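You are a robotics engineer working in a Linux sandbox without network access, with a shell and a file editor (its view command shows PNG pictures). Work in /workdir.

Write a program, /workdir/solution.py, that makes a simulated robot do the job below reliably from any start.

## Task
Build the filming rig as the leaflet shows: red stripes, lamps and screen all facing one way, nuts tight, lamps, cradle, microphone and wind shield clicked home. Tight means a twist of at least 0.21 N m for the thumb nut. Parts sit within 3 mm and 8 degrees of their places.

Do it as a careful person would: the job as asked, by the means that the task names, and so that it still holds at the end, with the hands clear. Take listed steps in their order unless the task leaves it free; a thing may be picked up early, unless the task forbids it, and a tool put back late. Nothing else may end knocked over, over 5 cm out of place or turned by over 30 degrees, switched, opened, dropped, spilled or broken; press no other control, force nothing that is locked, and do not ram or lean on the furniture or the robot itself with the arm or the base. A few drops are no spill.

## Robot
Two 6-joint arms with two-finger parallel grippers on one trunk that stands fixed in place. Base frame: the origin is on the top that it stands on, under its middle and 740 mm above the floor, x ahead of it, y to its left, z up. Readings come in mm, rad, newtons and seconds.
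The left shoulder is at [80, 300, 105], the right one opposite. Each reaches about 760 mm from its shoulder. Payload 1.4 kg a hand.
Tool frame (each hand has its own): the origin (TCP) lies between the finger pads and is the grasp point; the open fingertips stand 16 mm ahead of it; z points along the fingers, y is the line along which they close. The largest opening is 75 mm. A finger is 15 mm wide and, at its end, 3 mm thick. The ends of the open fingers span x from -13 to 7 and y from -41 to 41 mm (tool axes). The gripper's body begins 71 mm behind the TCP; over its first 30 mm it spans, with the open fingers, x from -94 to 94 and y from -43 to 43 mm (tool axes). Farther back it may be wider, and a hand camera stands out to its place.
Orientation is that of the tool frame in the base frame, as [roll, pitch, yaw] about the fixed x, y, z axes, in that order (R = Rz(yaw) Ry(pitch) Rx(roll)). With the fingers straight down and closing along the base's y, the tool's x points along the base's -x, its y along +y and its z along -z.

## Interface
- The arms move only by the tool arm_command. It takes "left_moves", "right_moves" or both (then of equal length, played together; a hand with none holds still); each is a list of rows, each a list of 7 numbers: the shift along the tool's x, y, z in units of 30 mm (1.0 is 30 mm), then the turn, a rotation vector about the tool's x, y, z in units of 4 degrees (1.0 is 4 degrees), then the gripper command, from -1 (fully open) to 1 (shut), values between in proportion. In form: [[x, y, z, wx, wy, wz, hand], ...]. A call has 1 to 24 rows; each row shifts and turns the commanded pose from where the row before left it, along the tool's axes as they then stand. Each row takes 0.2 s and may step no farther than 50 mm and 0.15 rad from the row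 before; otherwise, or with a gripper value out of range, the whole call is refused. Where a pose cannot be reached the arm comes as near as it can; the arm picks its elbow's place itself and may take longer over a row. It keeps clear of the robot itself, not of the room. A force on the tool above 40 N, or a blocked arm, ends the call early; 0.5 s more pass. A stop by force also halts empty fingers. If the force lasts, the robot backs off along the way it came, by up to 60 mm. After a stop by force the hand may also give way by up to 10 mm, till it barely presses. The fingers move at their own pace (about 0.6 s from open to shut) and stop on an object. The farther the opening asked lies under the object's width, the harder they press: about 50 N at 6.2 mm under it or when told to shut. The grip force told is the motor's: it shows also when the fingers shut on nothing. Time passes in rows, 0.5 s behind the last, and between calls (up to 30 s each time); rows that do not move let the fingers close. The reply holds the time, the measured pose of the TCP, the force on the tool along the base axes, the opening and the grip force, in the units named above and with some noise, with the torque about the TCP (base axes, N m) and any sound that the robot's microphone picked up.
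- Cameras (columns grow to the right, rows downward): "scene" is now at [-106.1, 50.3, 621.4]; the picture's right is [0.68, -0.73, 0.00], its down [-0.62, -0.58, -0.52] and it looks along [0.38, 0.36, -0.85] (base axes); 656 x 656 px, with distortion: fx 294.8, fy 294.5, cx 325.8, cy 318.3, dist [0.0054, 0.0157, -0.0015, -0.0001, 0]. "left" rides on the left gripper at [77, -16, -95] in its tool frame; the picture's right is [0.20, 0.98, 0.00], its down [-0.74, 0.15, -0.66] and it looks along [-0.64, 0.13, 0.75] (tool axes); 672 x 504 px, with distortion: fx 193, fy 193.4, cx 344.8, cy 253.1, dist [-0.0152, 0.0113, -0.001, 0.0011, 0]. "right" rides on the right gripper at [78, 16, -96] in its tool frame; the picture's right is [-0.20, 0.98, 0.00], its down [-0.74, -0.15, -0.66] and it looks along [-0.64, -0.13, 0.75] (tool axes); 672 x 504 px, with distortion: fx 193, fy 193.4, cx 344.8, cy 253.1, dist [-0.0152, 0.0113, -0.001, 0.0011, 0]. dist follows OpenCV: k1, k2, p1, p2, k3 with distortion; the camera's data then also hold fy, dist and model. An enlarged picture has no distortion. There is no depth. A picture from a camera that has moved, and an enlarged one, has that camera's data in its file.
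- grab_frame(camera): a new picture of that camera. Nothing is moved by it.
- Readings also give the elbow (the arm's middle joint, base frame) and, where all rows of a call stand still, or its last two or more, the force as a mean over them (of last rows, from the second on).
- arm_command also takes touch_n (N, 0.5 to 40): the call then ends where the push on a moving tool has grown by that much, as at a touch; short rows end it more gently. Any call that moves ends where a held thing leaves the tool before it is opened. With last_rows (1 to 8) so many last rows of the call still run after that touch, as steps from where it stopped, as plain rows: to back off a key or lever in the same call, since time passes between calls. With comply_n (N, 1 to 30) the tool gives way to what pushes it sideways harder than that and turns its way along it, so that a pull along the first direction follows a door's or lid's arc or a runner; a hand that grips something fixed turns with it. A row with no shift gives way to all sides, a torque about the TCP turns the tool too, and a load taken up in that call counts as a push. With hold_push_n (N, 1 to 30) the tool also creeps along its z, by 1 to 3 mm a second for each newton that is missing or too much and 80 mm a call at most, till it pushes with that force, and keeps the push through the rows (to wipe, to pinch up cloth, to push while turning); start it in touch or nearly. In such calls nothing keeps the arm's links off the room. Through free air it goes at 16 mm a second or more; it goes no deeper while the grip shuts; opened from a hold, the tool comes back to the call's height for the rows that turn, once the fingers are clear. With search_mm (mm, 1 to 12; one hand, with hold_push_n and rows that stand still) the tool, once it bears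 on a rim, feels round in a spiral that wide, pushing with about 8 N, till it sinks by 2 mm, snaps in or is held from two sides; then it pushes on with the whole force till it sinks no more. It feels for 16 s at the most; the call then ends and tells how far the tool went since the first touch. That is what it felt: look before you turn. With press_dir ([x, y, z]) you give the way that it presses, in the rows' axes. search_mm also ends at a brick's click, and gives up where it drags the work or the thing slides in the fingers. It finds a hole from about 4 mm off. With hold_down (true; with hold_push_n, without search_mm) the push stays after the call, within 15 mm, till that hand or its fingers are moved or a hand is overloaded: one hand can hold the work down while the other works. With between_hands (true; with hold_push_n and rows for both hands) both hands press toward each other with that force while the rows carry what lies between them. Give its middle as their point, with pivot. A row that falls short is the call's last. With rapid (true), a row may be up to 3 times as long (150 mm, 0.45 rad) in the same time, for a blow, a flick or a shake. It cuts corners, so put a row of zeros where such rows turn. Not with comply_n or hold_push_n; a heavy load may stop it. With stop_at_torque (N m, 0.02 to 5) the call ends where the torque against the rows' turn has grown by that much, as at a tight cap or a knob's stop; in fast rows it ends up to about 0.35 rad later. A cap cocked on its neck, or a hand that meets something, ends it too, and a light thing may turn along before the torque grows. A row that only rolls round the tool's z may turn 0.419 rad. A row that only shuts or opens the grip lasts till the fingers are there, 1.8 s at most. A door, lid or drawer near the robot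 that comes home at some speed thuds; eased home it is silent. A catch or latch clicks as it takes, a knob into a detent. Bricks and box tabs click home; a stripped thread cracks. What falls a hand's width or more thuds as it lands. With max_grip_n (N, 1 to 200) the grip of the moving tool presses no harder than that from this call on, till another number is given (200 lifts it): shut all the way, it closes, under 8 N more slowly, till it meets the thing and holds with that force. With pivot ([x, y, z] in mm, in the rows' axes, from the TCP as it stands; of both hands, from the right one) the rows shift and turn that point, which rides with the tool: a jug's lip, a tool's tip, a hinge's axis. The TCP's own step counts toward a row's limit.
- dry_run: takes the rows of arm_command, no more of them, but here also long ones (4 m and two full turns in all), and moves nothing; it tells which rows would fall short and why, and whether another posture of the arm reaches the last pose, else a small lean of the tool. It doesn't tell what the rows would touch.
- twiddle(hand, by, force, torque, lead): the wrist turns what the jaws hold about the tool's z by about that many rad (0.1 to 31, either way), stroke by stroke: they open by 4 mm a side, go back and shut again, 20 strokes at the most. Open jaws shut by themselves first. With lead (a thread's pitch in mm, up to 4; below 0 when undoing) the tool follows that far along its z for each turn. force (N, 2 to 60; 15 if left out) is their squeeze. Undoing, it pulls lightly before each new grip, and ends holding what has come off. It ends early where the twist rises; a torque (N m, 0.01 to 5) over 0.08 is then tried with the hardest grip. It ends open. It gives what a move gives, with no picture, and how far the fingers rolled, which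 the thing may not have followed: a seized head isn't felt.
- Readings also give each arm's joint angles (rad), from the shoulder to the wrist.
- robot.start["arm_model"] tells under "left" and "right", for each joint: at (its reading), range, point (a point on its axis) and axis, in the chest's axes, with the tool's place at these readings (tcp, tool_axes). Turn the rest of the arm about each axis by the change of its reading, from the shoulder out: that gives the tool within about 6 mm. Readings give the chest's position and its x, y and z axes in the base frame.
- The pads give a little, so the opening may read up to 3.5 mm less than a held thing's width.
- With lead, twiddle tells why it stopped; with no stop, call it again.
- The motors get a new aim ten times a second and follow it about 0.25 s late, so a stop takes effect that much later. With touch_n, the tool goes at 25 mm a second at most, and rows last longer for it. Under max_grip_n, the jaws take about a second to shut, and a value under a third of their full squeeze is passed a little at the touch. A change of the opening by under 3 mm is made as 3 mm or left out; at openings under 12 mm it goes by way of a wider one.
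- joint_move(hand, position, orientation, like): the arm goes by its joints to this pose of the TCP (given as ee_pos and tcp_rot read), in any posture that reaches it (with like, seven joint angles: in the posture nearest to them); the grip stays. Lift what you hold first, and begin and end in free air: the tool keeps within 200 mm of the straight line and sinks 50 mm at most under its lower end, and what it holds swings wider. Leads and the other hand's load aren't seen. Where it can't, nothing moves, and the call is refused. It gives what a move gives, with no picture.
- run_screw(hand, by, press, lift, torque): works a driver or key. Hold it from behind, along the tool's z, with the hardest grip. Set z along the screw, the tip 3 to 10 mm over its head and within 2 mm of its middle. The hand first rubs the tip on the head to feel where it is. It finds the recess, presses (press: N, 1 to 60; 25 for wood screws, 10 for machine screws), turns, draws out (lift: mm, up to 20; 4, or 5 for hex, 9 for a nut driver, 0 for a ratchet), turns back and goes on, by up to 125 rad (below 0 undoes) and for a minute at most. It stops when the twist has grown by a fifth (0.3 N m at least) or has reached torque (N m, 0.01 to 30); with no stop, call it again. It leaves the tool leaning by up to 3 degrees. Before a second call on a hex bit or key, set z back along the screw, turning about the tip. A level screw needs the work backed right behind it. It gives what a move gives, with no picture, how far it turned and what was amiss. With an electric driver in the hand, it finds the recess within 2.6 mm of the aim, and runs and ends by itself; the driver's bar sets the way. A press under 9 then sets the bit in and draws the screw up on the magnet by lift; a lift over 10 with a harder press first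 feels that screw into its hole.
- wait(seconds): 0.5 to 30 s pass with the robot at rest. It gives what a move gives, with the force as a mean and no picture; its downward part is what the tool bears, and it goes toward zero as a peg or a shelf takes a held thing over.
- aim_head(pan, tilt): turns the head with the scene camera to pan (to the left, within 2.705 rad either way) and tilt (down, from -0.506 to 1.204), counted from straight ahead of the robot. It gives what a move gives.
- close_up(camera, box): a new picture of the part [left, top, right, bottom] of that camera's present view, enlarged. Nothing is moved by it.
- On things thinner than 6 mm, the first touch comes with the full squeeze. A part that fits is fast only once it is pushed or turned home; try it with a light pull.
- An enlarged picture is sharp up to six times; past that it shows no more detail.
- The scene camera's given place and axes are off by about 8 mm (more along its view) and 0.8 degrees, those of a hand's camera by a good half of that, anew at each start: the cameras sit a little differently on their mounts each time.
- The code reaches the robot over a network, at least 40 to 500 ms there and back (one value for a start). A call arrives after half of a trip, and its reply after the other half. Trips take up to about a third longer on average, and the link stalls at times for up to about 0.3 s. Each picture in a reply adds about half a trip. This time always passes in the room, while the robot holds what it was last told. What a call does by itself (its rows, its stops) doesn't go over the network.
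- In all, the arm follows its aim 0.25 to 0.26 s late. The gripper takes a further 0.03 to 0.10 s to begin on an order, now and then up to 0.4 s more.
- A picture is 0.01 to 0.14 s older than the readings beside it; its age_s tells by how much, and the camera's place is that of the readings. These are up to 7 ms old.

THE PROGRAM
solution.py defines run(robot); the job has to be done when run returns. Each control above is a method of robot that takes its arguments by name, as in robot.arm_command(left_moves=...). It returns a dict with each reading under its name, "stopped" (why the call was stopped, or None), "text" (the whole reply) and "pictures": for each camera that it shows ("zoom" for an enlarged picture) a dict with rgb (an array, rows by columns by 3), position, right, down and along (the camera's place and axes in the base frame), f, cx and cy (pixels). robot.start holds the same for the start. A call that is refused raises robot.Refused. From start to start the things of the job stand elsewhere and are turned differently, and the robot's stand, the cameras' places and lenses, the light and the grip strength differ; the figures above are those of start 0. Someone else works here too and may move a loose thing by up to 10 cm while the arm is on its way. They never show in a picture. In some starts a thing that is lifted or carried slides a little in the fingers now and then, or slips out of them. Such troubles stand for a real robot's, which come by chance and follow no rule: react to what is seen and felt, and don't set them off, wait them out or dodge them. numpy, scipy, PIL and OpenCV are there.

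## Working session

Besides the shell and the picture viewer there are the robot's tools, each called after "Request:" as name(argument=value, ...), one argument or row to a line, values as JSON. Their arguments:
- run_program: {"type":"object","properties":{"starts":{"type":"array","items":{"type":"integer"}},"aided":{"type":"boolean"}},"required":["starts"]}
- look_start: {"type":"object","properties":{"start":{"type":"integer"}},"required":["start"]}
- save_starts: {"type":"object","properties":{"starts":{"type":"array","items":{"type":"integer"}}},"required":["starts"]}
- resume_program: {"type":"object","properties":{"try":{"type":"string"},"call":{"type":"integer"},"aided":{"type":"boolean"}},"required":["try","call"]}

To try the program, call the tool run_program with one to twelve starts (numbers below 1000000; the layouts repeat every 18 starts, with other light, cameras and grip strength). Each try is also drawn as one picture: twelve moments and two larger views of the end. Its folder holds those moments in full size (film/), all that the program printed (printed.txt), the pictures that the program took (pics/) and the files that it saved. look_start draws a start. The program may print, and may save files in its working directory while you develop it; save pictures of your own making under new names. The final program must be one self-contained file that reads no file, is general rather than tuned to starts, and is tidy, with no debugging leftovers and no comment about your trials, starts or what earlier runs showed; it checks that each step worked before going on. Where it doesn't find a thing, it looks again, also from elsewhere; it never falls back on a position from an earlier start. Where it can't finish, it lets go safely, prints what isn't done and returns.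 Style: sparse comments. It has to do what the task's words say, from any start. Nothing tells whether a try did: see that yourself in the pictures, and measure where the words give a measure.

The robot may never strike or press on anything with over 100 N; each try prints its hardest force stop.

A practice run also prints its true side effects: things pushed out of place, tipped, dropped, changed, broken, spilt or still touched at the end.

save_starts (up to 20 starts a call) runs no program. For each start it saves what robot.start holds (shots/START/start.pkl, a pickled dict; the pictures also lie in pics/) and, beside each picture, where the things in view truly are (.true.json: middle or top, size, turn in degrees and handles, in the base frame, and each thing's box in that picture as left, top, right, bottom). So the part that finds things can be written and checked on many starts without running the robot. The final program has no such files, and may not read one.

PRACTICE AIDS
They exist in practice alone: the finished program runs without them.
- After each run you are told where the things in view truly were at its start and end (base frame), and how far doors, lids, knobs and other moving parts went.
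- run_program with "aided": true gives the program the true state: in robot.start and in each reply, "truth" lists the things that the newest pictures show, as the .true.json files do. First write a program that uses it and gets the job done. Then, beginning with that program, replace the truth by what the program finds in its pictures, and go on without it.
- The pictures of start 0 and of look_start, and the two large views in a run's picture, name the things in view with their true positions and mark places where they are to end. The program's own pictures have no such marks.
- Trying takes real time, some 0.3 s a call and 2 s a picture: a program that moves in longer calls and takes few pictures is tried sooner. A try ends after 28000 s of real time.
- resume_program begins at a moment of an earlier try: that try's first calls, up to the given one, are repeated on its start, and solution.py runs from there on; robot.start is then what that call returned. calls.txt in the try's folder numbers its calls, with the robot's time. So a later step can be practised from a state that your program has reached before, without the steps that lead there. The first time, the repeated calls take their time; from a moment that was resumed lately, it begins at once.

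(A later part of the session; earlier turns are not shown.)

```bash
cd /workdir; cat src/50_world.py src/55_motion.py
```

```text
class Body:
    """A thing whose pose is known relative to its parent; local is None until it has been found."""

    def __init__(self, kind, slot, parent=None, local=None):
        self.kind, self.shape, self.slot = kind, SHAPES[kind], slot
        self.parent, self.local, self.share, self.misses = parent, local, np.nan, 0
        self.astray = None      # where it was last seen, once it has fallen
        self.homes = []         # (parent, local) of its slot and its seat
        self.top = self.shape.corners[:, 2].max()

    @property
    def pose(self):
        return self.local if self.parent is None else self.parent.pose @ self.local

    @property
    def corners(self):
        return apply(self.pose, self.shape.corners)

    @property
    def middle(self):
        return apply(self.pose, self.shape.middle)

    @property
    def root(self):
        return self if self.parent is None else self.parent.root


class Limb:
    """Where an arm truly is: its readings, corrected by offsets, sag, a fading drift and a tilted stand."""
    DRIFT = np.array([0.15, 0.15, 0.15, 0.25, 0.25, 0.25]) * DEG

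    def __init__(self, world, chain, side):
        self.side = side
        self.world, self.chain, self.q, self.errors = world, chain, chain.at, np.zeros((4, 6))
        later = bool(world.limbs)
        self.slot = world.grow(np.r_[np.array([3 * later, 3, 3, 3, 3, 3, 0, 0.2, 0.2, 1, 1, 0]) * DEG, self.DRIFT,
                                     8 * later, 8 * later, 4, DEG, DEG, 0])
        world.limbs.append(self)
        self.tool = world.add("tool", local=self.tool_at(self.q))
        self.camera = world.add("camera", self.tool, chain.mount, 4.5, 0.3)
        self.fingers = [world.add(f"{side} finger {k}", self.tool, frame()) for k in (-1, 1)]

    def bend(self, q):
        return self.errors[0] + self.errors[1] * self.chain.load(q) + self.errors[2]

    def stand(self):
        return twisted(frame(), self.errors[3], self.chain.foot)

    def tool_at(self, q):
        return self.stand() @ self.chain.forward(q + self.bend(q))[0]

    def joints_for(self, poses, seed=None):
        """The joint readings at which the tool truly has these poses."""
        true = self.chain.solve(inv(self.stand()) @ np.reshape(poses, (-1, 4, 4)), seed)
        return true - self.bend(true - self.bend(true))

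    def update(self, reading):
        q = self.chain.solve(reading, self.q, np.inf)[0]
        self.fade(np.exp(-norm(q - self.q) / 0.6))
        self.q, self.tool.local = q, self.tool_at(q)

    def fade(self, keep):
        cov, drift = self.world.cov, slice(self.slot.start + 12, self.slot.start + 18)
        self.errors = self.errors * np.c_[[1, 1, keep, 1]]
        cov[drift] *= keep
        cov[:, drift] *= keep
        cov[drift, drift] += np.diag(self.DRIFT ** 2 * (1 - keep ** 2))

    def open_to(self, gap):
        for finger, sign in zip(self.fingers, (-1, 1)):
            finger.local = frame(EY * sign * gap / 2)

    def motion(self):
        _, points, axes = self.chain.forward(self.q + self.bend(self.q))
        joints = np.c_[np.cross(points, axes), axes].T
        return np.c_[joints, joints * self.chain.load(self.q), joints, carrier(frame(self.chain.foot))]


class World:
    """One Kalman filter over the arms' errors, the cameras' mounts and the poses of all things."""

    def __init__(self):
        self.cov, self.limbs, self.bodies = np.zeros((0, 0)), [], []

    def grow(self, sigma):
        self.cov = block_diag(self.cov, np.diag(np.square(sigma)))
        return slice(len(self.cov) - len(sigma), len(self.cov))

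    def add(self, kind, parent=None, local=None, shift=0, turn=0):
        body = Body(kind, self.grow(np.zeros(6)), parent, local)
        self.bodies.append(body)
        self.loosen(body, shift, turn)
        return body

    def known(self):
        return [b for b in self.bodies if b.root.local is not None]

    def things(self, but=None):
        """What is known to stand about, without the hands and their loads."""
        return [b for b in self.known() if b.root.kind != "tool" and b is not but]

    def family(self, body):
        return [body] + [b for child in self.bodies if child.parent is body for b in self.family(child)]

    def loosen(self, body, shift, turn, axes=None):
        """Adds doubt to a body's pose, in mm and degrees, in its own frame or in the given one."""
        root = np.diag(np.r_[np.broadcast_to(shift, 3), np.broadcast_to(turn, 3) * DEG])
        if axes is not None:
            root = carrier(inv(body.pose) @ axes) @ root
        self.cov[body.slot, body.slot] += root @ root.T

    def put(self, body, parent, local, shift, turn):
        """Forgets where a body was and sets it at a place."""
        body.parent, body.local = parent, local
        self.cov[body.slot], self.cov[:, body.slot] = 0, 0
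        self.loosen(body, shift, turn)

    def attach(self, body, parent):
        """Hands a body over to another parent, with all that is known of its pose."""
        change = np.eye(len(self.cov))
        change[body.slot] = np.linalg.solve(carrier(body.pose), self.motion(body) - self.motion(parent))
        body.local = body.pose if parent is None else inv(parent.pose) @ body.pose
        body.parent = parent
        self.cov = change @ self.cov @ change.T

    def motion(self, body):
        """How a body's twist about the base frame's origin follows from a change of the state."""
        G = np.zeros((6, len(self.cov)))
        while body is not None:
            G[:, body.slot] = carrier(body.pose)
            for limb in self.limbs:
                if body is limb.tool:
                    G[:, limb.slot] = limb.motion()
            body = body.parent
        return G

    def relative(self, body, other, point):
        """How a body shifts at a point, and turns, relative to another one as the state changes."""
        return carrier(frame(-np.asarray(point))) @ (self.motion(body) - self.motion(other))

    def nudge(self, change):
        for b in self.known():
            b.local = b.local @ frame(change[b.slot][:3], rot(change[b.slot][3:]))
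        for limb in self.limbs:
            limb.errors = limb.errors + change[limb.slot].reshape(4, 6)
            limb.tool.local = limb.tool_at(limb.q)

    def measure(self, rows, miss, sigma):
        """Takes in that rows @ (change of state) is miss."""
        gain = np.linalg.solve(rows @ self.cov @ rows.T + np.diag(np.square(sigma)), rows @ self.cov).T
        self.cov = self.cov - gain @ rows @ self.cov
        self.nudge(gain @ miss)

    def save(self):
        return self.cov.copy(), [limb.errors for limb in self.limbs], [(b.parent, b.local) for b in self.bodies]

    def restore(self, saved):
        self.cov = saved[0].copy()
        for limb, errors in zip(self.limbs, saved[1]):
            limb.errors = errors
        for b, (parent, local) in zip(self.bodies, saved[2]):
            b.parent, b.local = parent, local

    def ways(self, bodies, camera):
        """The few independent changes of state, one sigma each, that move these bodies in the picture."""
        sigma = np.sqrt(np.diag(self.cov).clip(1e-14))
        values, vectors = np.linalg.eigh(self.cov / np.outer(sigma, sigma))
        root = sigma[:, None] * vectors * np.sqrt(values.clip(0))
        moves = np.vstack([self.relative(b, camera, b.middle)
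                           * np.repeat([1, np.ptp(b.shape.corners, axis=0).max() / 2], 3)[:, None] for b in bodies])
        _, size, directions = np.linalg.svd(moves @ root, full_matrices=False)
        return root @ directions[size > 0.03].T

    def fit(self, view, bodies):
        """Fits bodies to a picture's edges; returns how much of their outlines was found, 0 to 1."""
        first, ways = self.save(), self.ways(bodies, view.camera)
        blockers = [b for b in self.known() if b is not view.camera and "finger" not in bodies[0].kind]
        z, scatter = np.zeros(ways.shape[1]), np.eye(ways.shape[1])
        rng = np.random.default_rng(0)
        for turn in range(5):
            e = Edges(view, bodies, blockers)
            if len(e.uv) < 12:
                self.restore(first)
                return np.nan
            moves = np.array([(self.motion(b) - self.motion(view.camera)) @ ways for b in bodies])
            J = np.einsum("ij,ijk->ik", e.jacobian(), moves[e.owner])
            sigma = norm(J @ scatter, axis=1)
            scale = view.f[0] / e.depth
            last = turn == 4 or turn > 0 and np.median(sigma / scale) < 0.7
            e.measure(3 * sigma + 2 + 0.5 * scale)
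            fine = np.maximum(0.9 * e.step, 0.3 * scale)
            per_edge = np.bincount(e.edge)[e.edge]
            weight = 1 / ((0.5 * e.step) ** 2 + per_edge * (0.15 ** 2 + (0.15 * scale) ** 2))
            vote = per_edge ** -0.5

            def score(dz, width):
                return e.match(dz @ J.T, width)[1] @ vote - 0.25 * ((z + dz) ** 2).sum(1)

            dz, tries = np.zeros((1, len(z))), int(np.clip(200 * np.median(sigma / scale), 700, 4000))
            for narrow in () if last else (1, 0.4):
                draws = narrow * rng.normal(size=(tries, len(z))) @ scatter.T + dz[rng.integers(len(dz), size=tries)]
                draws = np.vstack([dz, draws])
                dz = draws[np.argsort(-score(draws, fine + 0.25 * narrow * sigma))[:12]]
            dz = np.vstack([dz, np.zeros_like(z)])
            for loose in (0.3, 0.2, 0.12, 0.06, 0.03, 0, 0, 0):
                where, agree = e.match(dz @ J.T, fine + loose * sigma)
                w = agree * weight
                H = (J.T * w[:, None]) @ J + np.eye(len(z))
                dz = np.linalg.solve(H, ((w * where) @ J - z)[..., None])[..., 0]
            best = score(dz, fine).argmax()
            z, cov = z + dz[best], np.linalg.inv(H[best])
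            scatter = np.linalg.cholesky(3 * cov + 0.25 ** (2 * turn + 2) * np.eye(len(z)))
            self.restore(first)
            self.nudge(ways @ z)
            if last:
                break
        self.cov = self.cov - ways @ (np.eye(len(z)) - cov) @ ways.T
        return float(e.match(J @ dz[best], 1.3 * fine)[1] @ vote / vote.sum())


class Trouble(Exception):
    """A step that did not work."""


def tool_pose(point, heading, tilt):
    """Fingers down, leaning by tilt toward the heading; the camera is on the side behind."""
    return frame(point, rot(EZ * heading * DEG) @ rot(-EY * tilt * DEG) @ np.diag([-1.0, 1, -1]))


def cloud(bodies, T):
    """Points on the skin of some bodies, in the frame T."""
    return np.vstack([apply(inv(T) @ b.pose, b.shape.skin) for b in bodies])


class Obstacles:
    def __init__(self, bodies, T=frame()):
        self.items = []
        for b in bodies:
            corners = apply(inv(T), b.corners)
            self.items.append((inv(b.pose) @ T, b.shape, corners.min(0), corners.max(0)))

    def gap(self, points, most=20.0, table=True):
        """The least distance of some points from these bodies and the table."""
        lo, hi = points.min(0), points.max(0)
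        most = min(most, lo[2]) if table else most
        for T, shape, low, high in self.items:
            reach = max(most, 0)
            if (lo < high + reach).all() and (hi > low - reach).all():
                near = ((points > low - reach) & (points < high + reach)).all(1)
                most = min(most, shape.distance(apply(T, points[near]), reach))
        return most


class Arm(Limb):
    """Moves a tool to true poses, as far as the arm's errors are known.

    The joints are springs, so the arm presses by aiming its joints past a target posture.
    """
    STIFFNESS = np.array([80.0, 80, 80, 10, 10, 10])

    def __init__(self, robot, world, side):
        super().__init__(world, Chain(robot.start, side), side)
        self.robot, self.hand, self.width, self.grasp, self.heard = robot, -1.0, 0, None, ""
        self.take(robot.start)
        self.rest()
        self.home = tool_pose(self.chain.foot + (350, 0, 150), 0, 10)

    @property
    def pose(self):
        return self.tool.pose

    @property
    def holds(self):
        return self.squeeze > 1.5 and self.gap > 0.4 * self.width > 0

    def bearing(self, point):
        return np.arctan2(*(point - self.chain.foot)[1::-1]) / DEG

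    def rest(self):
        """Takes it that the command is where the tool is."""
        self.aim, self.target, self.trim, self.lead = self.read, self.q, np.zeros(6), np.zeros(6)

    def take(self, reply):
        self.reply, self.read, self.gap = reply, pose_in(reply, self.side), reply[self.side + "_finger_gap"]
        self.squeeze = reply[self.side + "_grasp_force"]
        self.heard += str(reply.get("heard", ""))
        self.update(self.read)
        self.open_to(self.gap)
        self.settled = False

    def pause(self):
        """Reads the arm anew once it has stopped creeping."""
        if not self.settled:
            self.take(self.robot.wait(seconds=0.5))
            self.settled = True

    def play(self, postures, **options):
        rows = []
        for T in self.chain.forward(np.reshape(postures, (-1, 6)))[0]:
            T = twisted(T, self.trim, T[:3, 3])
            start, twist = self.aim, between(self.aim, T)
            n = int(max(norm(twist[:3]) / 48, norm(twist[3:]) / 0.145)) + 1
            for k in range(n):
                step = inv(self.aim) @ twisted(start, twist * (k + 1) / n, start[:3, 3])
                rows.append([float(v) for v in (*step[:3, 3] / 30, *rotvec(step[:3, :3]) / (4 * DEG), self.hand)])
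                self.aim = self.aim @ step
            self.aim = T
        for i in range(0, len(rows), 24):
            try:
                self.take(self.robot.arm_command(**{self.side + "_moves": rows[i:i + 24]}, **options))
                reason = "it has slipped out" if self.width and not self.holds else self.reply["stopped"]
            except self.robot.Refused as refusal:
                reason = f"refused: {refusal}"
            if reason:
                self.rest()
                self.sync()
                raise Trouble(reason)

    def sync(self):
        """Sets the robot's command to the aim anew, since rows only count from the command."""
        angles = Rotation.from_matrix(self.aim[:3, :3]).as_euler("xyz")
        with suppress(self.robot.Refused):
            self.take(self.robot.joint_move(hand=self.side, position=self.aim[:3, 3].tolist(), orientation=angles.tolist(),
                                            like=list(self.reply[self.side + "_joint angles"])))

    def aim_fingers(self, gap):
        self.hand = float(np.clip(1 - gap / 37.5, -1, 1))

    def grip(self, gap, width=0, force=200):
        """Sets the opening; a width is that of a part to be held. A light grip is slow to shut."""
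        self.aim_fingers(gap)
        self.width = 0
        with suppress(Trouble):
            self.play([self.target + self.lead] * (1 if force == 200 else 18), max_grip_n=force)
        self.width, self.trim = width, np.zeros(6)

    def twist(self, axis, point):
        """The torque in N m that the joints' springs bring to bear about an axis; friction takes some."""
        turned = twisted(self.tool_at(self.target), np.r_[0, 0, 0, axis * DEG], point)
        way = (self.joints_for(turned, self.target)[0] - self.target) / DEG
        return self.STIFFNESS * (self.target + self.lead - self.q) @ way

    def follow(self, poses, push=0.0, at=None, **options):
        """Goes through poses close to each other, and ends pressing down at a point with a force."""
        q = self.joints_for(poses, self.target)
        if not np.isfinite(q).all():
            raise Trouble("a pose is out of reach")
        T, points, axes = self.chain.forward(q[-1] + self.bend(q[-1]))
        torque = (np.cross((T[:3, 3] if at is None else at) - points, -EZ * push / 1000) * axes).sum(1)
        lead = torque / self.STIFFNESS
        steps = max(len(q), int(np.abs(lead - self.lead).max() / (2 * DEG)) + 1)
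        q = q[np.minimum(np.arange(steps), len(q) - 1)] + np.linspace(self.lead, lead, steps + 1)[1:]
        self.target, self.lead = q[-1] - lead, lead
        self.play(q, **options)

    def move(self, goal, step=10.0, **options):
        start = self.tool_at(self.target)
        twist = between(start, goal)
        n = int(max(norm(twist[:3]) / step, norm(twist[3:]) / (step * 0.006))) + 1
        self.follow([twisted(start, twist * (k + 1) / n, start[:3, 3]) for k in range(n)], **options)

    def learn(self, most=14.0):
        """Makes up, from the next move on, for what sag and friction have left of a free move."""
        self.pause()
        miss = between(self.read, self.chain.forward(self.target)[0])
        if norm(miss[:3]) > most:
            raise Trouble("something is in the hand's way")
        self.trim = self.trim + 0.7 * miss

    def settle(self, goal, within=0.6, tries=3):
        for _ in range(tries):
            self.move(goal)
            self.learn()
            if norm(between(self.pose, goal)[:3]) < within:
                break

    def travel(self, goal, wary=False):
        """Goes by the joints to a pose, around all that is known to stand in the way."""
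        end = self.joints_for(goal)[0]
        if self.chain.room(end) < 0:
            raise Trouble("a pose is out of reach")
        path = (wary or self.side == "right") and self.route(self.q, end, 35) or self.route(self.q, end, 14)
        if not path:
            raise Trouble("there is no clear way for the arm")
        legs = [[]]
        for a, b in pairwise(path):
            n = int(1.5 * self.length(a, b) / 36) + 2
            if len(legs[-1]) + n > 24:
                legs.append([])
            t = np.arange(1, n + 1) / n
            legs[-1] += list(a + np.outer(t * t * (3 - 2 * t), b - a))
        self.sync()
        self.target, self.lead = end, np.zeros(6)
        for leg in filter(len, legs):
            self.play(leg)
        self.learn(25)

    def rise(self, by):
        goal = shifted(self.pose, by * EZ)
        self.move(self.leaned(goal, goal[:3, 3]), step=6)

    def draw_back(self, by):
        self.move(self.pose @ frame(-by * EZ), step=6)

    def leaned(self, pose, pivot, axis=None, room=1.5):
        """The pose, leaned outward about a point as far as the wrist needs to reach it."""
        outward = np.cross(pose[:3, 3] - self.chain.foot, EZ)
        axis = unit(outward if axis is None else axis * (axis @ outward))
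        poses = [twisted(pose, np.r_[0, 0, 0, axis * lean * DEG], pivot) for lean in np.r_[0:6:0.5, 6:25]]
        rooms = self.chain.room(self.joints_for(poses))
        return poses[np.argmax(rooms >= min(room, rooms.max()))]

    @cache
    def opened(self, gap):
        """The bare hand at an opening, in the tool's frame: points on its skin, and its solids."""
        hand = [self.tool, self.camera, *self.fingers]
        self.open_to(min(75, gap))
        points, solids = cloud(hand, self.pose), Obstacles(hand, self.pose)
        self.open_to(self.gap)
        return points, solids

    def surroundings(self):
        """Points on the hand and its load, in the tool's frame, and all else that is known."""
        carried = self.world.family(self.tool)
        return cloud(carried, self.pose), Obstacles([b for b in self.world.known() if b not in carried])

    def clearance(self, pose):
        points, room = self.surroundings()
        return room.gap(apply(pose, points))

    def length(self, a, b):
        """How far the tool goes between two postures, with a turn of one radian as 260 mm."""
        T = self.chain.forward(np.linspace(a, b, 9))[0]
        turns = norm(rotvec(T[1:, :3, :3] @ T[:-1, :3, :3].swapaxes(1, 2)), axis=1)
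        return 8 * max(norm(np.diff(T[:, :3, 3], axis=0), axis=1).max(), 260 * turns.max())

    def above(self, q):
        """Ways up or back from a posture, each a list of postures; the tool leans out where it must."""
        T = self.tool_at(q)
        out = unit((T[:3, 3] - self.chain.foot) * (1, 1, 0))
        backs = self.joints_for([T @ frame(-back * EZ) for back in (60, 120)], q)
        backs = [[b] for b in backs[self.chain.room(backs) > 1]]
        ways = [[]]
        for rise in (20, 50, 90, 140, 200):
            poses = [twisted(T, np.r_[rise * EZ + away * out, np.cross(out, EZ) * lean * DEG], T[:3, 3])
                     for away, lean in ((0, 0), (0, 8), (15, 8), (0, 16), (25, 16), (10, 25), (50, 25), (30, 35), (80, 35), (80, 50))]
            found = self.joints_for(poses, q)
            found = found[(self.chain.room(found) > 1) & (self.chain.self_gap(found) > 4)]
            if len(found):
                ways += [way + [found[0]] for way in ways[:3]]
        return ways + backs + [back + way for back in backs for way in ways[1:] if len(way) == 1][-3:]

    def route(self, start, end, margin):
        points, room = self.surroundings()
        ends = self.tool_at(np.array([start, end]))
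        tight = np.array([room.gap(apply(T, points), margin + 6) for T in ends]) - 2.5

        @cache
        def slack(a, b):
            q = np.linspace(a, b, int(self.length(a, b) / 10) + 2)
            least = min(0, self.chain.self_gap(q).min() - min(2, self.chain.self_gap(np.array([start, end])).min()))
            for T in self.tool_at(q):
                away = norm(ends[:, :3, 3] - T[:3, 3], axis=1)
                least = min(least, room.gap(apply(T, points), margin) - min(margin, *(tight + 0.12 * away)))
                if least < -6:
                    break
            return least

        paths = [[start, *up, *down[::-1], end] for up in self.above(start) for down in self.above(end)]
        paths.sort(key=lambda path: norm(np.diff(path, axis=0) * (1, 1, 1, 0.6, 0.4, 0.2), axis=1).sum() + 0.05 * len(path))
        best = -6, None
        for path in paths:
            least = 0
            for a, b in sorted(pairwise(map(tuple, path)), key=lambda leg: norm(np.subtract(*leg))):
                least = min(least, slack(a, b))
                if least <= best[0]:
                    break
            if least > best[0]:
                best = least, path
            if least == 0:
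                break
        return best[1]
```

```bash
cd /workdir; cat src/60_eye.py src/68_scene.py
```

```text
SIGNS = {
    "base": (12, range(-180, 180, 6), [("grey", (-66, 54), both(126)), ("red", (59, 67), both(124))]),
    **dict.fromkeys(("lamp tray", "phone tray"), (20, range(-90, 90, 6), [("wood", both(81), both(91))])),
    "bar": (14, range(-90, 90, 2), [("red", (13, 18), both(153))]),
    "remote": (18, range(-90, 90, 15), [("grey", both(4), both(4, -11)), ("grey", both(4), both(4, 11))]),
    "nut": (11, [0], [("brass", both(11), both(11))]),
    "shield": (18, [0], [("yellow", both(13), both(13))]),
}
TABLE, CELL = np.array([(-60, -360), (660, 1060)]), 2.0


class Eye:
    """Looks with a camera and tells the world what it sees."""

    def __init__(self, robot, world, name, camera):
        self.robot, self.world, self.name, self.camera = robot, world, name, camera
        first = robot.start["pictures"][name]
        self.white = self.table_colour(View(first, camera, 1))
        self.lens = View(first, camera, self.white)

    def table_colour(self, view):
        grid = np.mgrid[200:450:5, -300:300:5, 0:1].reshape(3, -1).T + view.pose[1, 3] * EY
        uv, depth = view.project(grid)
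        rgb = view.rgb[tuple(uv[view.inside(uv) & (depth > 0)].astype(int).T[::-1])]
        level = rgb.min(1)
        return np.median(rgb[level > np.percentile(level, 55)], axis=0)

    def picture(self, points=None):
        """A new picture, enlarged to hold these points if any are given."""
        for arm in self.world.limbs:
            arm.pause()
        robot, size = self.robot, self.lens.size
        if points is None:
            picture = robot.grab_frame(camera=self.name)["pictures"][self.name]
        else:
            uv = self.lens.project(points)[0].clip(0, size)
            half = size * np.clip((np.ptp(uv, axis=0) / size).max() / 2 + 0.02, 1 / 10, 0.5)
            middle = ((uv.min(0) + uv.max(0)) / 2).clip(half, size - half)
            picture = robot.close_up(camera=self.name, box=[int(v) for v in np.r_[middle - half, middle + half]])["pictures"]["zoom"]
        return View(picture, self.camera, self.white)

    def fit(self, view, bodies, least=0.5, doubts=()):
        """Fits bodies; a fit under `least` is not taken in.

        Each doubt, a share and a function that loosens the state, is tried as well while the fit is under that share.
        """
        world = self.world
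        first = world.save()
        best = world.fit(view, bodies), world.save()
        for enough, loosen in doubts:
            if not best[0] > enough:
                world.restore(first)
                loosen()
                share = world.fit(view, bodies)
                if share > np.nan_to_num(best[0]) + 0.06:
                    best = share, world.save()
        world.restore(best[1] if best[0] >= least else first)
        return best[0]

    def votes(self, view, body):
        """The votes of a body's edges that it is where it is thought to be, and all of their votes."""
        e = Edges(view, [body], [b for b in self.world.known() if b is not self.camera])
        if len(e.uv) < 12:
            return np.nan, np.nan
        scale = view.f[0] / e.depth
        e.measure(3 + scale)
        vote = np.bincount(e.edge)[e.edge] ** -0.5
        return e.match(0 * scale, np.maximum(1.3, 0.6 * scale))[1] @ vote, vote.sum()

    def agreement(self, view, body):
        return np.divide(*self.votes(view, body))

    def in_plain_view(self, view, body):
        uv, depth = view.project(apply(body.pose, body.shape.skin))
        others = [b for b in self.world.known() if b not in self.world.family(body) and b is not self.camera]
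        free = self.uncovered(view, others)[tuple(uv.clip(0, view.size - 1).astype(int).T[::-1])]
        return np.mean((free > 0) & (depth > 25) & (depth < 350)) > 0.5

    def uncovered(self, view, bodies):
        """Where the picture is valid and shows none of these bodies."""
        mask = view.valid.copy()
        for b in bodies:
            for _, corners in b.shape.solids:
                uv, depth = view.project(apply(b.pose, corners))
                if (depth > 5).sum() > 2:
                    hull = cv2.convexHull(uv[depth > 5].clip(-3000, 3000).astype(np.int32))
                    cv2.fillConvexPoly(mask, hull, 0)
        return cv2.erode(mask, np.ones((5, 5), np.uint8))

    def sightings(self, view, sign, others):
        """The likeliest (score, x, y, yaw) of a pattern of paints, on a top view of the table."""
        height, yaws, patches = sign
        x, y = np.meshgrid(*(np.arange(lo, hi, CELL) for lo, hi in TABLE.T))
        uv, depth = view.project(np.dstack([x, y, 0 * x + height]))
        uv = np.where(depth[..., None] > 30, uv, -9).astype(np.float32)
        eye = view.pose[:3, 3]
        seen = cv2.remap(self.uncovered(view, others), uv, None, cv2.INTER_NEAREST, borderValue=0)
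        seen = np.float32(seen * (np.hypot(x - eye[0], y - eye[1]) < 1.7 * eye[2]))
        if not seen.any():
            return []
        rgb = cv2.remap(view.rgb, uv, None, cv2.INTER_LINEAR)
        layers = np.float32(np.dstack([seen] + [paint_match(rgb, paint) * seen for paint, _, _ in patches]))
        left, top, w, h = cv2.boundingRect(np.uint8(seen))
        middle, n = np.array([left + w / 2, top + h / 2]), int(np.hypot(w, h) / 2)
        pad = int(max(np.abs([xs, ys]).max() for _, xs, ys in patches) / CELL) + 16
        found = []
        for yaw in yaws:
            R = rot(EZ * yaw * DEG)[:2, :2]
            turned = cv2.warpAffine(layers, np.c_[R, middle - R @ (n + pad, n + pad)], (2 * (n + pad),) * 2,
                                    flags=cv2.INTER_LINEAR | cv2.WARP_INVERSE_MAP)
            sums = cv2.integral(turned, sdepth=cv2.CV_32F)

            def total(xs, ys, grow, layer):
                (x0, x1), (y0, y1) = np.rint((np.array([xs, ys]) + (-grow, grow)) / CELL + 0.5).astype(int) + pad
                parts = [sums[j:j + 2 * n:2, i:i + 2 * n:2, [0, layer]] for j in (y0, y1) for i in (x0, x1)]
                return parts[0] - parts[1] - parts[2] + parts[3], (x1 - x0) * (y1 - y0)

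            score = 1
            for k, (_, xs, ys) in enumerate(patches):
                gap = 4 + 0.04 * min(np.ptp(xs), np.ptp(ys))
                (inner, area), (near, near_area), (far, far_area) = (total(xs, ys, i * gap, k + 1) for i in range(3))
                ring, ring_area = far - near, far_area - near_area
                on = inner[..., 1] / np.maximum(inner[..., 0], 0.7 * area)
                off = ring[..., 1] / np.maximum(ring[..., 0], 1)
                score = score * (on - 1.6 * off).clip(0) ** (1 / len(patches)) * (ring[..., 0] > 0.4 * ring_area)
            score = np.float32(score)
            for i, j in np.argwhere((score > 0.2) & (score == cv2.dilate(score, np.ones((9, 9)))))[:50]:
                found.append((score[i, j], *TABLE[0] + CELL * (middle + R @ (2 * j - n, 2 * i - n)), yaw))
        apart = []
        for sighting in sorted(found, reverse=True):
            at = np.array(sighting[1:3])
            if np.abs(at - TABLE).min() > 110 and all(norm(at - other[1:3]) > 25 + (pad - 16) * CELL / 2 for other in apart):
                apart.append(sighting)
        return [sighting for sighting in apart[:3] if sighting[0] > 0.55 * apart[0][0]]

    def find(self, view, body):
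        """Searches a picture for a thing that stands on the table."""
        world = self.world
        first, group = world.save(), world.family(body)
        others = [b for b in world.known() if b not in group and b is not self.camera]
        best = (0.55 if body.kind in PARTS else 0.48), first
        for _, x, y, yaw in self.sightings(view, SIGNS[body.kind], others):
            turns = (0, 90, 180, 270) if "tray" in body.kind else (0, 180) if body.kind in ("bar", "remote") else (0,)
            for turn in sorted(turns, key=lambda turn: abs(wrap(yaw + turn))):
                world.restore(first)
                pose = frame((x, y, 0), yaw=yaw + turn)
                if body.kind == "bar" and turn:
                    pose = pose @ frame((-30.4, 0, 0))
                world.put(body, None, pose, (60, 60, 0), (0, 0, 0 if body.kind == "shield" else 20))
                across = np.linalg.svd([pose[:3, 3] - self.camera.pose[:3, 3]])[2][1:]
                rows = world.relative(body, self.camera, pose[:3, 3])
                world.measure(np.vstack([across @ rows[:3], rows[5]]), np.zeros(3), (4, 4, 4 * DEG))
                share = world.fit(view, group)
                if share > best[0] + 0.04:
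                    best = share, world.save()
                if best[0] > 0.62:
                    break
        world.restore(best[1])
        return best[1] is not first


LOOKOUTS = [(310, 360, 70), (300, 130, 20), (200, 50, -120), (310, 250, -70), (370, 520, -20), (220, 670, 110),
            (400, 660, 40), (420, 60, -40), (410, 300, 0), (300, -60, -60), (230, 500, 60), (330, 780, 70)]
LEFT_ASIDE = tool_pose((240, 600, 180), 60, 20)


def around(points, margin):
    return np.vstack([points + margin * way for way in (EX, -EX, EY, -EY)])


class Scene:
    """The arms, the things of the job, and the ways to look at them."""

    def __init__(self, robot):
        self.world = world = World()
        self.arms = self.left, self.right = Arm(robot, world, "left"), Arm(robot, world, "right")
        self.eyes, self.right_calibrated = {arm: Eye(robot, world, arm.side, arm.camera) for arm in self.arms}, False
        for arm, eye in self.eyes.items():
            eye.fit(eye.lens, arm.fingers, 0.35)
        self.head = Eye(robot, world, "scene", world.add("head", None, pose_of(robot.start["pictures"]["scene"]), 8, 0.8))
        world.loosen(self.head.camera, 0, (0, 0, 3), frame(self.left.chain.foot))
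        self.base, self.bar, self.remote, self.shield = map(world.add, ("base", "bar", "remote", "shield"))
        self.nuts = [world.add("nut"), world.add("nut")]
        self.trays = lamp_tray, phone_tray = world.add("lamp tray"), world.add("phone tray")

        def slotted(kind, tray, *place):
            body = world.add(kind, tray, frame(place), (0.4, 0.4, 0.1), (0.7, 0.7, len(PARTS[kind].turns) == 1))
            body.homes.append((tray, body.local))
            return body

        self.lamps = [slotted("lamp", lamp_tray, -50, y, 8) for y in (48, -48)]
        self.batteries = [slotted("battery", lamp_tray, 10, y, 4) for y in (-48, 48)]
        self.filters = [slotted("filter", lamp_tray, 60, y, 4) for y in (-48, 48)]
        self.phone, self.cradle = slotted("phone", phone_tray, -60, 0, 4), slotted("cradle", phone_tray, -5, 0, 8)
        self.tubes = [slotted("tube", phone_tray, 55, y, 4) for y in (0, 62)]
        self.microphone = slotted("microphone", phone_tray, 55, -62, 8)

    def standing(self):
        """The things that stand on the table, the large ones first."""
        things = [b for b in self.world.bodies if b.parent is None and b.kind not in ("tool", "head")]
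        return sorted(things, key=lambda b: -np.ptp(b.shape.corners[:, :2], axis=0).prod())

    def other(self, arm):
        return self.right if arm is self.left else self.left

    def holder(self, body):
        return next((arm for arm in self.arms if body.parent is arm.tool), None)

    def lose(self, body):
        body.astray = body.pose
        self.world.put(body, None, None, 0, 0)

    def make_way(self, arm):
        """Takes the other hand out of the space between the arms."""
        other, aside = self.other(arm), self.right.home if arm is self.left else LEFT_ASIDE
        if norm(between(other.pose, aside)[:3]) > 80:
            other.travel(aside)

    def look(self, arm, points=None):
        """Takes a picture and follows all that is known in it; a wide one is searched for the rest."""
        world, eye = self.world, self.eyes[arm]
        view = eye.picture(points)
        self.view, self.looker = view, arm
        holder = self.holder(self.shield)
        self.shield.shape = shield_shape(self.shield.local[1, :3], holder.gap + 1) if holder else SHAPES["shield"]
        found = [b for b in self.standing() if b.local is not None]
        for body in sorted(found, key=lambda b: eye.uncovered(view, world.family(b)).sum()):
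            self.follow_standing(arm, body)
        for body in world.bodies:
            if body.kind in PARTS and self.holder(body):
                self.follow_held(eye, view, body)
        for body in self.standing() if points is None else ():
            if (body.local is None or body.misses) and body.astray is None and eye.find(view, body):
                body.misses = 0
                self.doubt_overlaps(body)

    def follow_standing(self, arm, body):
        world, eye, level = self.world, self.eyes[arm], frame(body.middle)

        def loosen():
            arm.fade(0)
            world.loosen(body, (2, 2, 0), (0, 0, 10 if body.kind == "nut" else 1.5), level)

        if body.kind in PARTS:
            world.loosen(body, (0.6, 0.6, 0), (0, 0, 3 if body.kind == "nut" else 0), level)
        body.share = eye.fit(self.view, world.family(body), doubts=[(0.85, loosen)])
        if body.share > 0.55:
            body.misses = 0
        elif body.share < 0.5 and eye.in_plain_view(self.view, body):
            body.misses += 1

    def follow_held(self, eye, view, body):
        """A held part may have slid between the pads."""
        world, holder = self.world, self.holder(body)

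        def slid(shift, turn, by=0):
            def loosen():
                body.local = frame(R=rot(EY * by * DEG)) @ body.local
                world.loosen(body, (shift, 0.5, shift), (1, turn, 1), holder.pose)
                if eye is self.eyes[self.other(holder)]:
                    world.loosen(body, 3, 2)
            return loosen

        world.loosen(body, (0.2, 0, 0.2), (0, 0.3, 2 * (body.kind == "nut")), holder.pose)
        doubts = [(0.85, slid(3, 4)), (0.75, slid(9, 8))] + [(0.6, slid(9, 8, by)) for by in (-20, 20, -40, 40)]
        body.share = eye.fit(view, [body], doubts=doubts)

    def look_with_head(self, body):
        """A second view of a part that is held over the rig."""
        world, head = self.world, self.head
        view = head.picture(around(np.vstack([body.corners, self.bar.corners, self.base.corners]), 25))
        world.loosen(head.camera, 1, 0.1)
        if head.fit(view, world.family(self.base), 0.4) >= 0.4:
            self.follow_held(head, view, body)

    def doubt_overlaps(self, body):
        room = Obstacles(self.world.family(body))
        for other in self.standing():
            if other is not body and other.local is not None and room.gap(cloud([other], frame()), table=False) < -3:
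                other.misses += 1

    def close_look(self, arm, body, down=0):
        self.look(arm, around(np.vstack([body.corners, body.corners - down * EZ]), 14))

    def sees(self, arm, body, shift=1, turn=5):
        """Whether the last picture bears out a body's pose, or one within some doubt of it."""
        eye = self.eyes[arm]
        if eye.agreement(self.view, body) < 0.72:
            eye.fit(self.view, [body], doubts=[(1, lambda: self.world.loosen(body, shift, turn))])
        return not eye.agreement(self.view, body) < 0.58

    def look_from_above(self, arm, x, y, heading):
        """Brings the camera over a place, heading about one way, and looks."""
        poses, costs = [], []
        for turn in range(-90, 91, 30):
            for height in (205, 235, 265):
                at = np.r_[x, y, height] - apply(frame(yaw=heading + turn), (50, 0, 0))
                out = unit((at - arm.chain.foot) * (1, 1, 0))
                for lean in range(0, 55, 5):
                    poses.append(twisted(tool_pose(at, heading + turn, 0), np.r_[0, 0, 0, np.cross(out, EZ) * lean * DEG], at))
                    costs.append(abs(turn) / 3 + lean + height / 10)
        q = arm.joints_for(poses)
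        costs = np.where((arm.chain.room(q) > 3) & (arm.chain.self_gap(q) > 10), costs, np.inf)
        self.make_way(arm)
        for k in np.argsort(costs):
            if costs[k] < np.inf and arm.clearance(poses[k]) >= 20:
                arm.travel(poses[k])
                self.look(arm)
                return True

    def look_at(self, arm, body):
        self.look_from_above(arm, *body.middle[:2], arm.bearing(body.middle))

    def locate(self, body):
        """Searches for a thing that is not found yet, or was not seen where it had been."""
        if body.local is not None and not body.misses:
            return
        last = body.astray if body.local is None else body.pose
        places = list(LOOKOUTS)
        if last is not None:
            places.sort(key=lambda place: norm(place[:2] - last[:2, 3]))
            places.insert(0, (*last[:2, 3], self.left.bearing(last[:3, 3])))
        for place in places if body.astray is None else ():
            self.look_from_above(self.left, *place)
            if body.local is not None and not body.misses:
                return
        if body.kind not in PARTS or not self.search(body, frame(LOOKOUTS[0][:2] + (0,)) if last is None else last, places):
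            raise Trouble(f"the {body.kind} is not to be found")

    def search(self, body, last, places):
        """Looks for a part that may have fallen: first where it was, then for its outline all over the table."""
        arm = self.left
        self.world.put(body, None, None, 0, 0)
        body.astray, tried = last, []
        for place in places:
            if not self.look_from_above(arm, *place):
                continue
            scan = Scan(self.eyes[arm], self.view, body, np.r_[place[:2], 0], 5)
            found = scan.lying(np.add(spots((-130, 0, 130), (-130, 0, 130), 0), np.r_[place[:2], 0]), 65)
            likely = [apply(pose, body.shape.middle) for pose in scan.apart(found, 3, 40, body.shape.middle[None])]
            for at in likely + [apply(last, body.shape.middle)]:
                if all(norm(at[:2] - other[:2]) > 25 for other in tried):
                    tried.append(at)
                    if self.make_out(arm, body, at, last):
                        return True
        return False

    def make_out(self, arm, body, at, last):
        """Tells from two sides whether a part lies at a place, and how."""
        guesses, reach = None, norm(np.ptp(body.shape.corners, axis=0)) / 2 + 25
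        for turn in (-35, 45):
            self.world.put(body, None, None, 0, 0)
            if not self.look_from_above(arm, *at[:2], arm.bearing(at) + turn):
                break
            self.look(arm, around(at, reach))
            guesses = self.weigh(body, guesses or self.first_guesses(body, at, last), last)
            if not guesses or not self.eyes[arm].agreement(self.view, body) > 0.6:
                break
        else:
            body.misses = 0
            return True
        self.world.put(body, None, None, 0, 0)

    def first_guesses(self, body, at, last):
        scan = Scan(self.eyes[self.looker], self.view, body, at, 3)
        poses = scan.apart(scan.leaning(scan.lying([at], 30)), 8, 5)
        middle = frame(body.shape.middle)
        poses += [poses[0] @ middle @ frame(R=rot(np.pi * axis)) @ inv(middle) for axis in (EX, EY, EZ)]
        known = [last] + [parent.pose @ local for parent, local in body.homes if parent.root.local is not None]
        return [(0, pose) for pose in poses + [T for T in known if norm(apply(T, body.shape.middle) - at) < 80]]

    def weigh(self, body, guesses, last):
        """Fits each guess to the picture and adds to its score; the world is left with the best."""
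        world, eye = self.world, self.eyes[self.looker]
        first, weighed = world.save(), []
        for score, pose in guesses:
            world.put(body, None, pose, 0, 0)
            world.loosen(body, 2.5, 4, frame(body.middle))
            eye.fit(self.view, [body], 0, [(0.9, lambda: world.loosen(body, (4, 4, 10), 12, frame(body.middle)))])
            ayes, votes = eye.votes(self.view, body)
            turned = norm(between(last, body.pose)[3:]) if len(PARTS[body.kind].turns) == 1 else lean_of(inv(last) @ body.pose) * DEG
            if ayes > 0.4 * votes:
                weighed.append((score + (ayes - 0.4 * votes) * (1 - 0.04 * turned), body.pose, world.save()))
            world.restore(first)
        weighed.sort(key=lambda guess: -guess[0])
        if weighed:
            world.restore(weighed[0][2])
        return [guess[:2] for guess in weighed]

    def survey(self):
        for place in LOOKOUTS[:6]:
            self.look_from_above(self.left, *place)
        for body in self.standing():
            self.locate(body)

    def calibrate_right(self):
        """Lets the right hand look at what the left one has found, to learn its own errors."""
        if not self.right_calibrated:
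            for place in ((230, -40, 60), (260, 60, 100), (300, 120, 20), (200, 150, 70)):
                self.look_from_above(self.right, *place)
            self.right_calibrated = True

    def free_spot(self, arm, body):
        """A place on the table, well within reach, with room round it."""
        room = Obstacles(self.world.things(but=body))
        places = np.mgrid[150:420:15, -400:700:15, 10:11].reshape(3, -1).T
        reach = norm(places - arm.chain.foot, axis=1)
        places = places[(reach > 260) & (reach < 390)]
        costs = [norm(at - body.pose[:3, 3]) / 10 - room.gap(at + np.outer((0, 40, 80), EZ), 70, table=False) for at in places]
        return frame(places[np.argmin(costs)] * (1, 1, 0))
```

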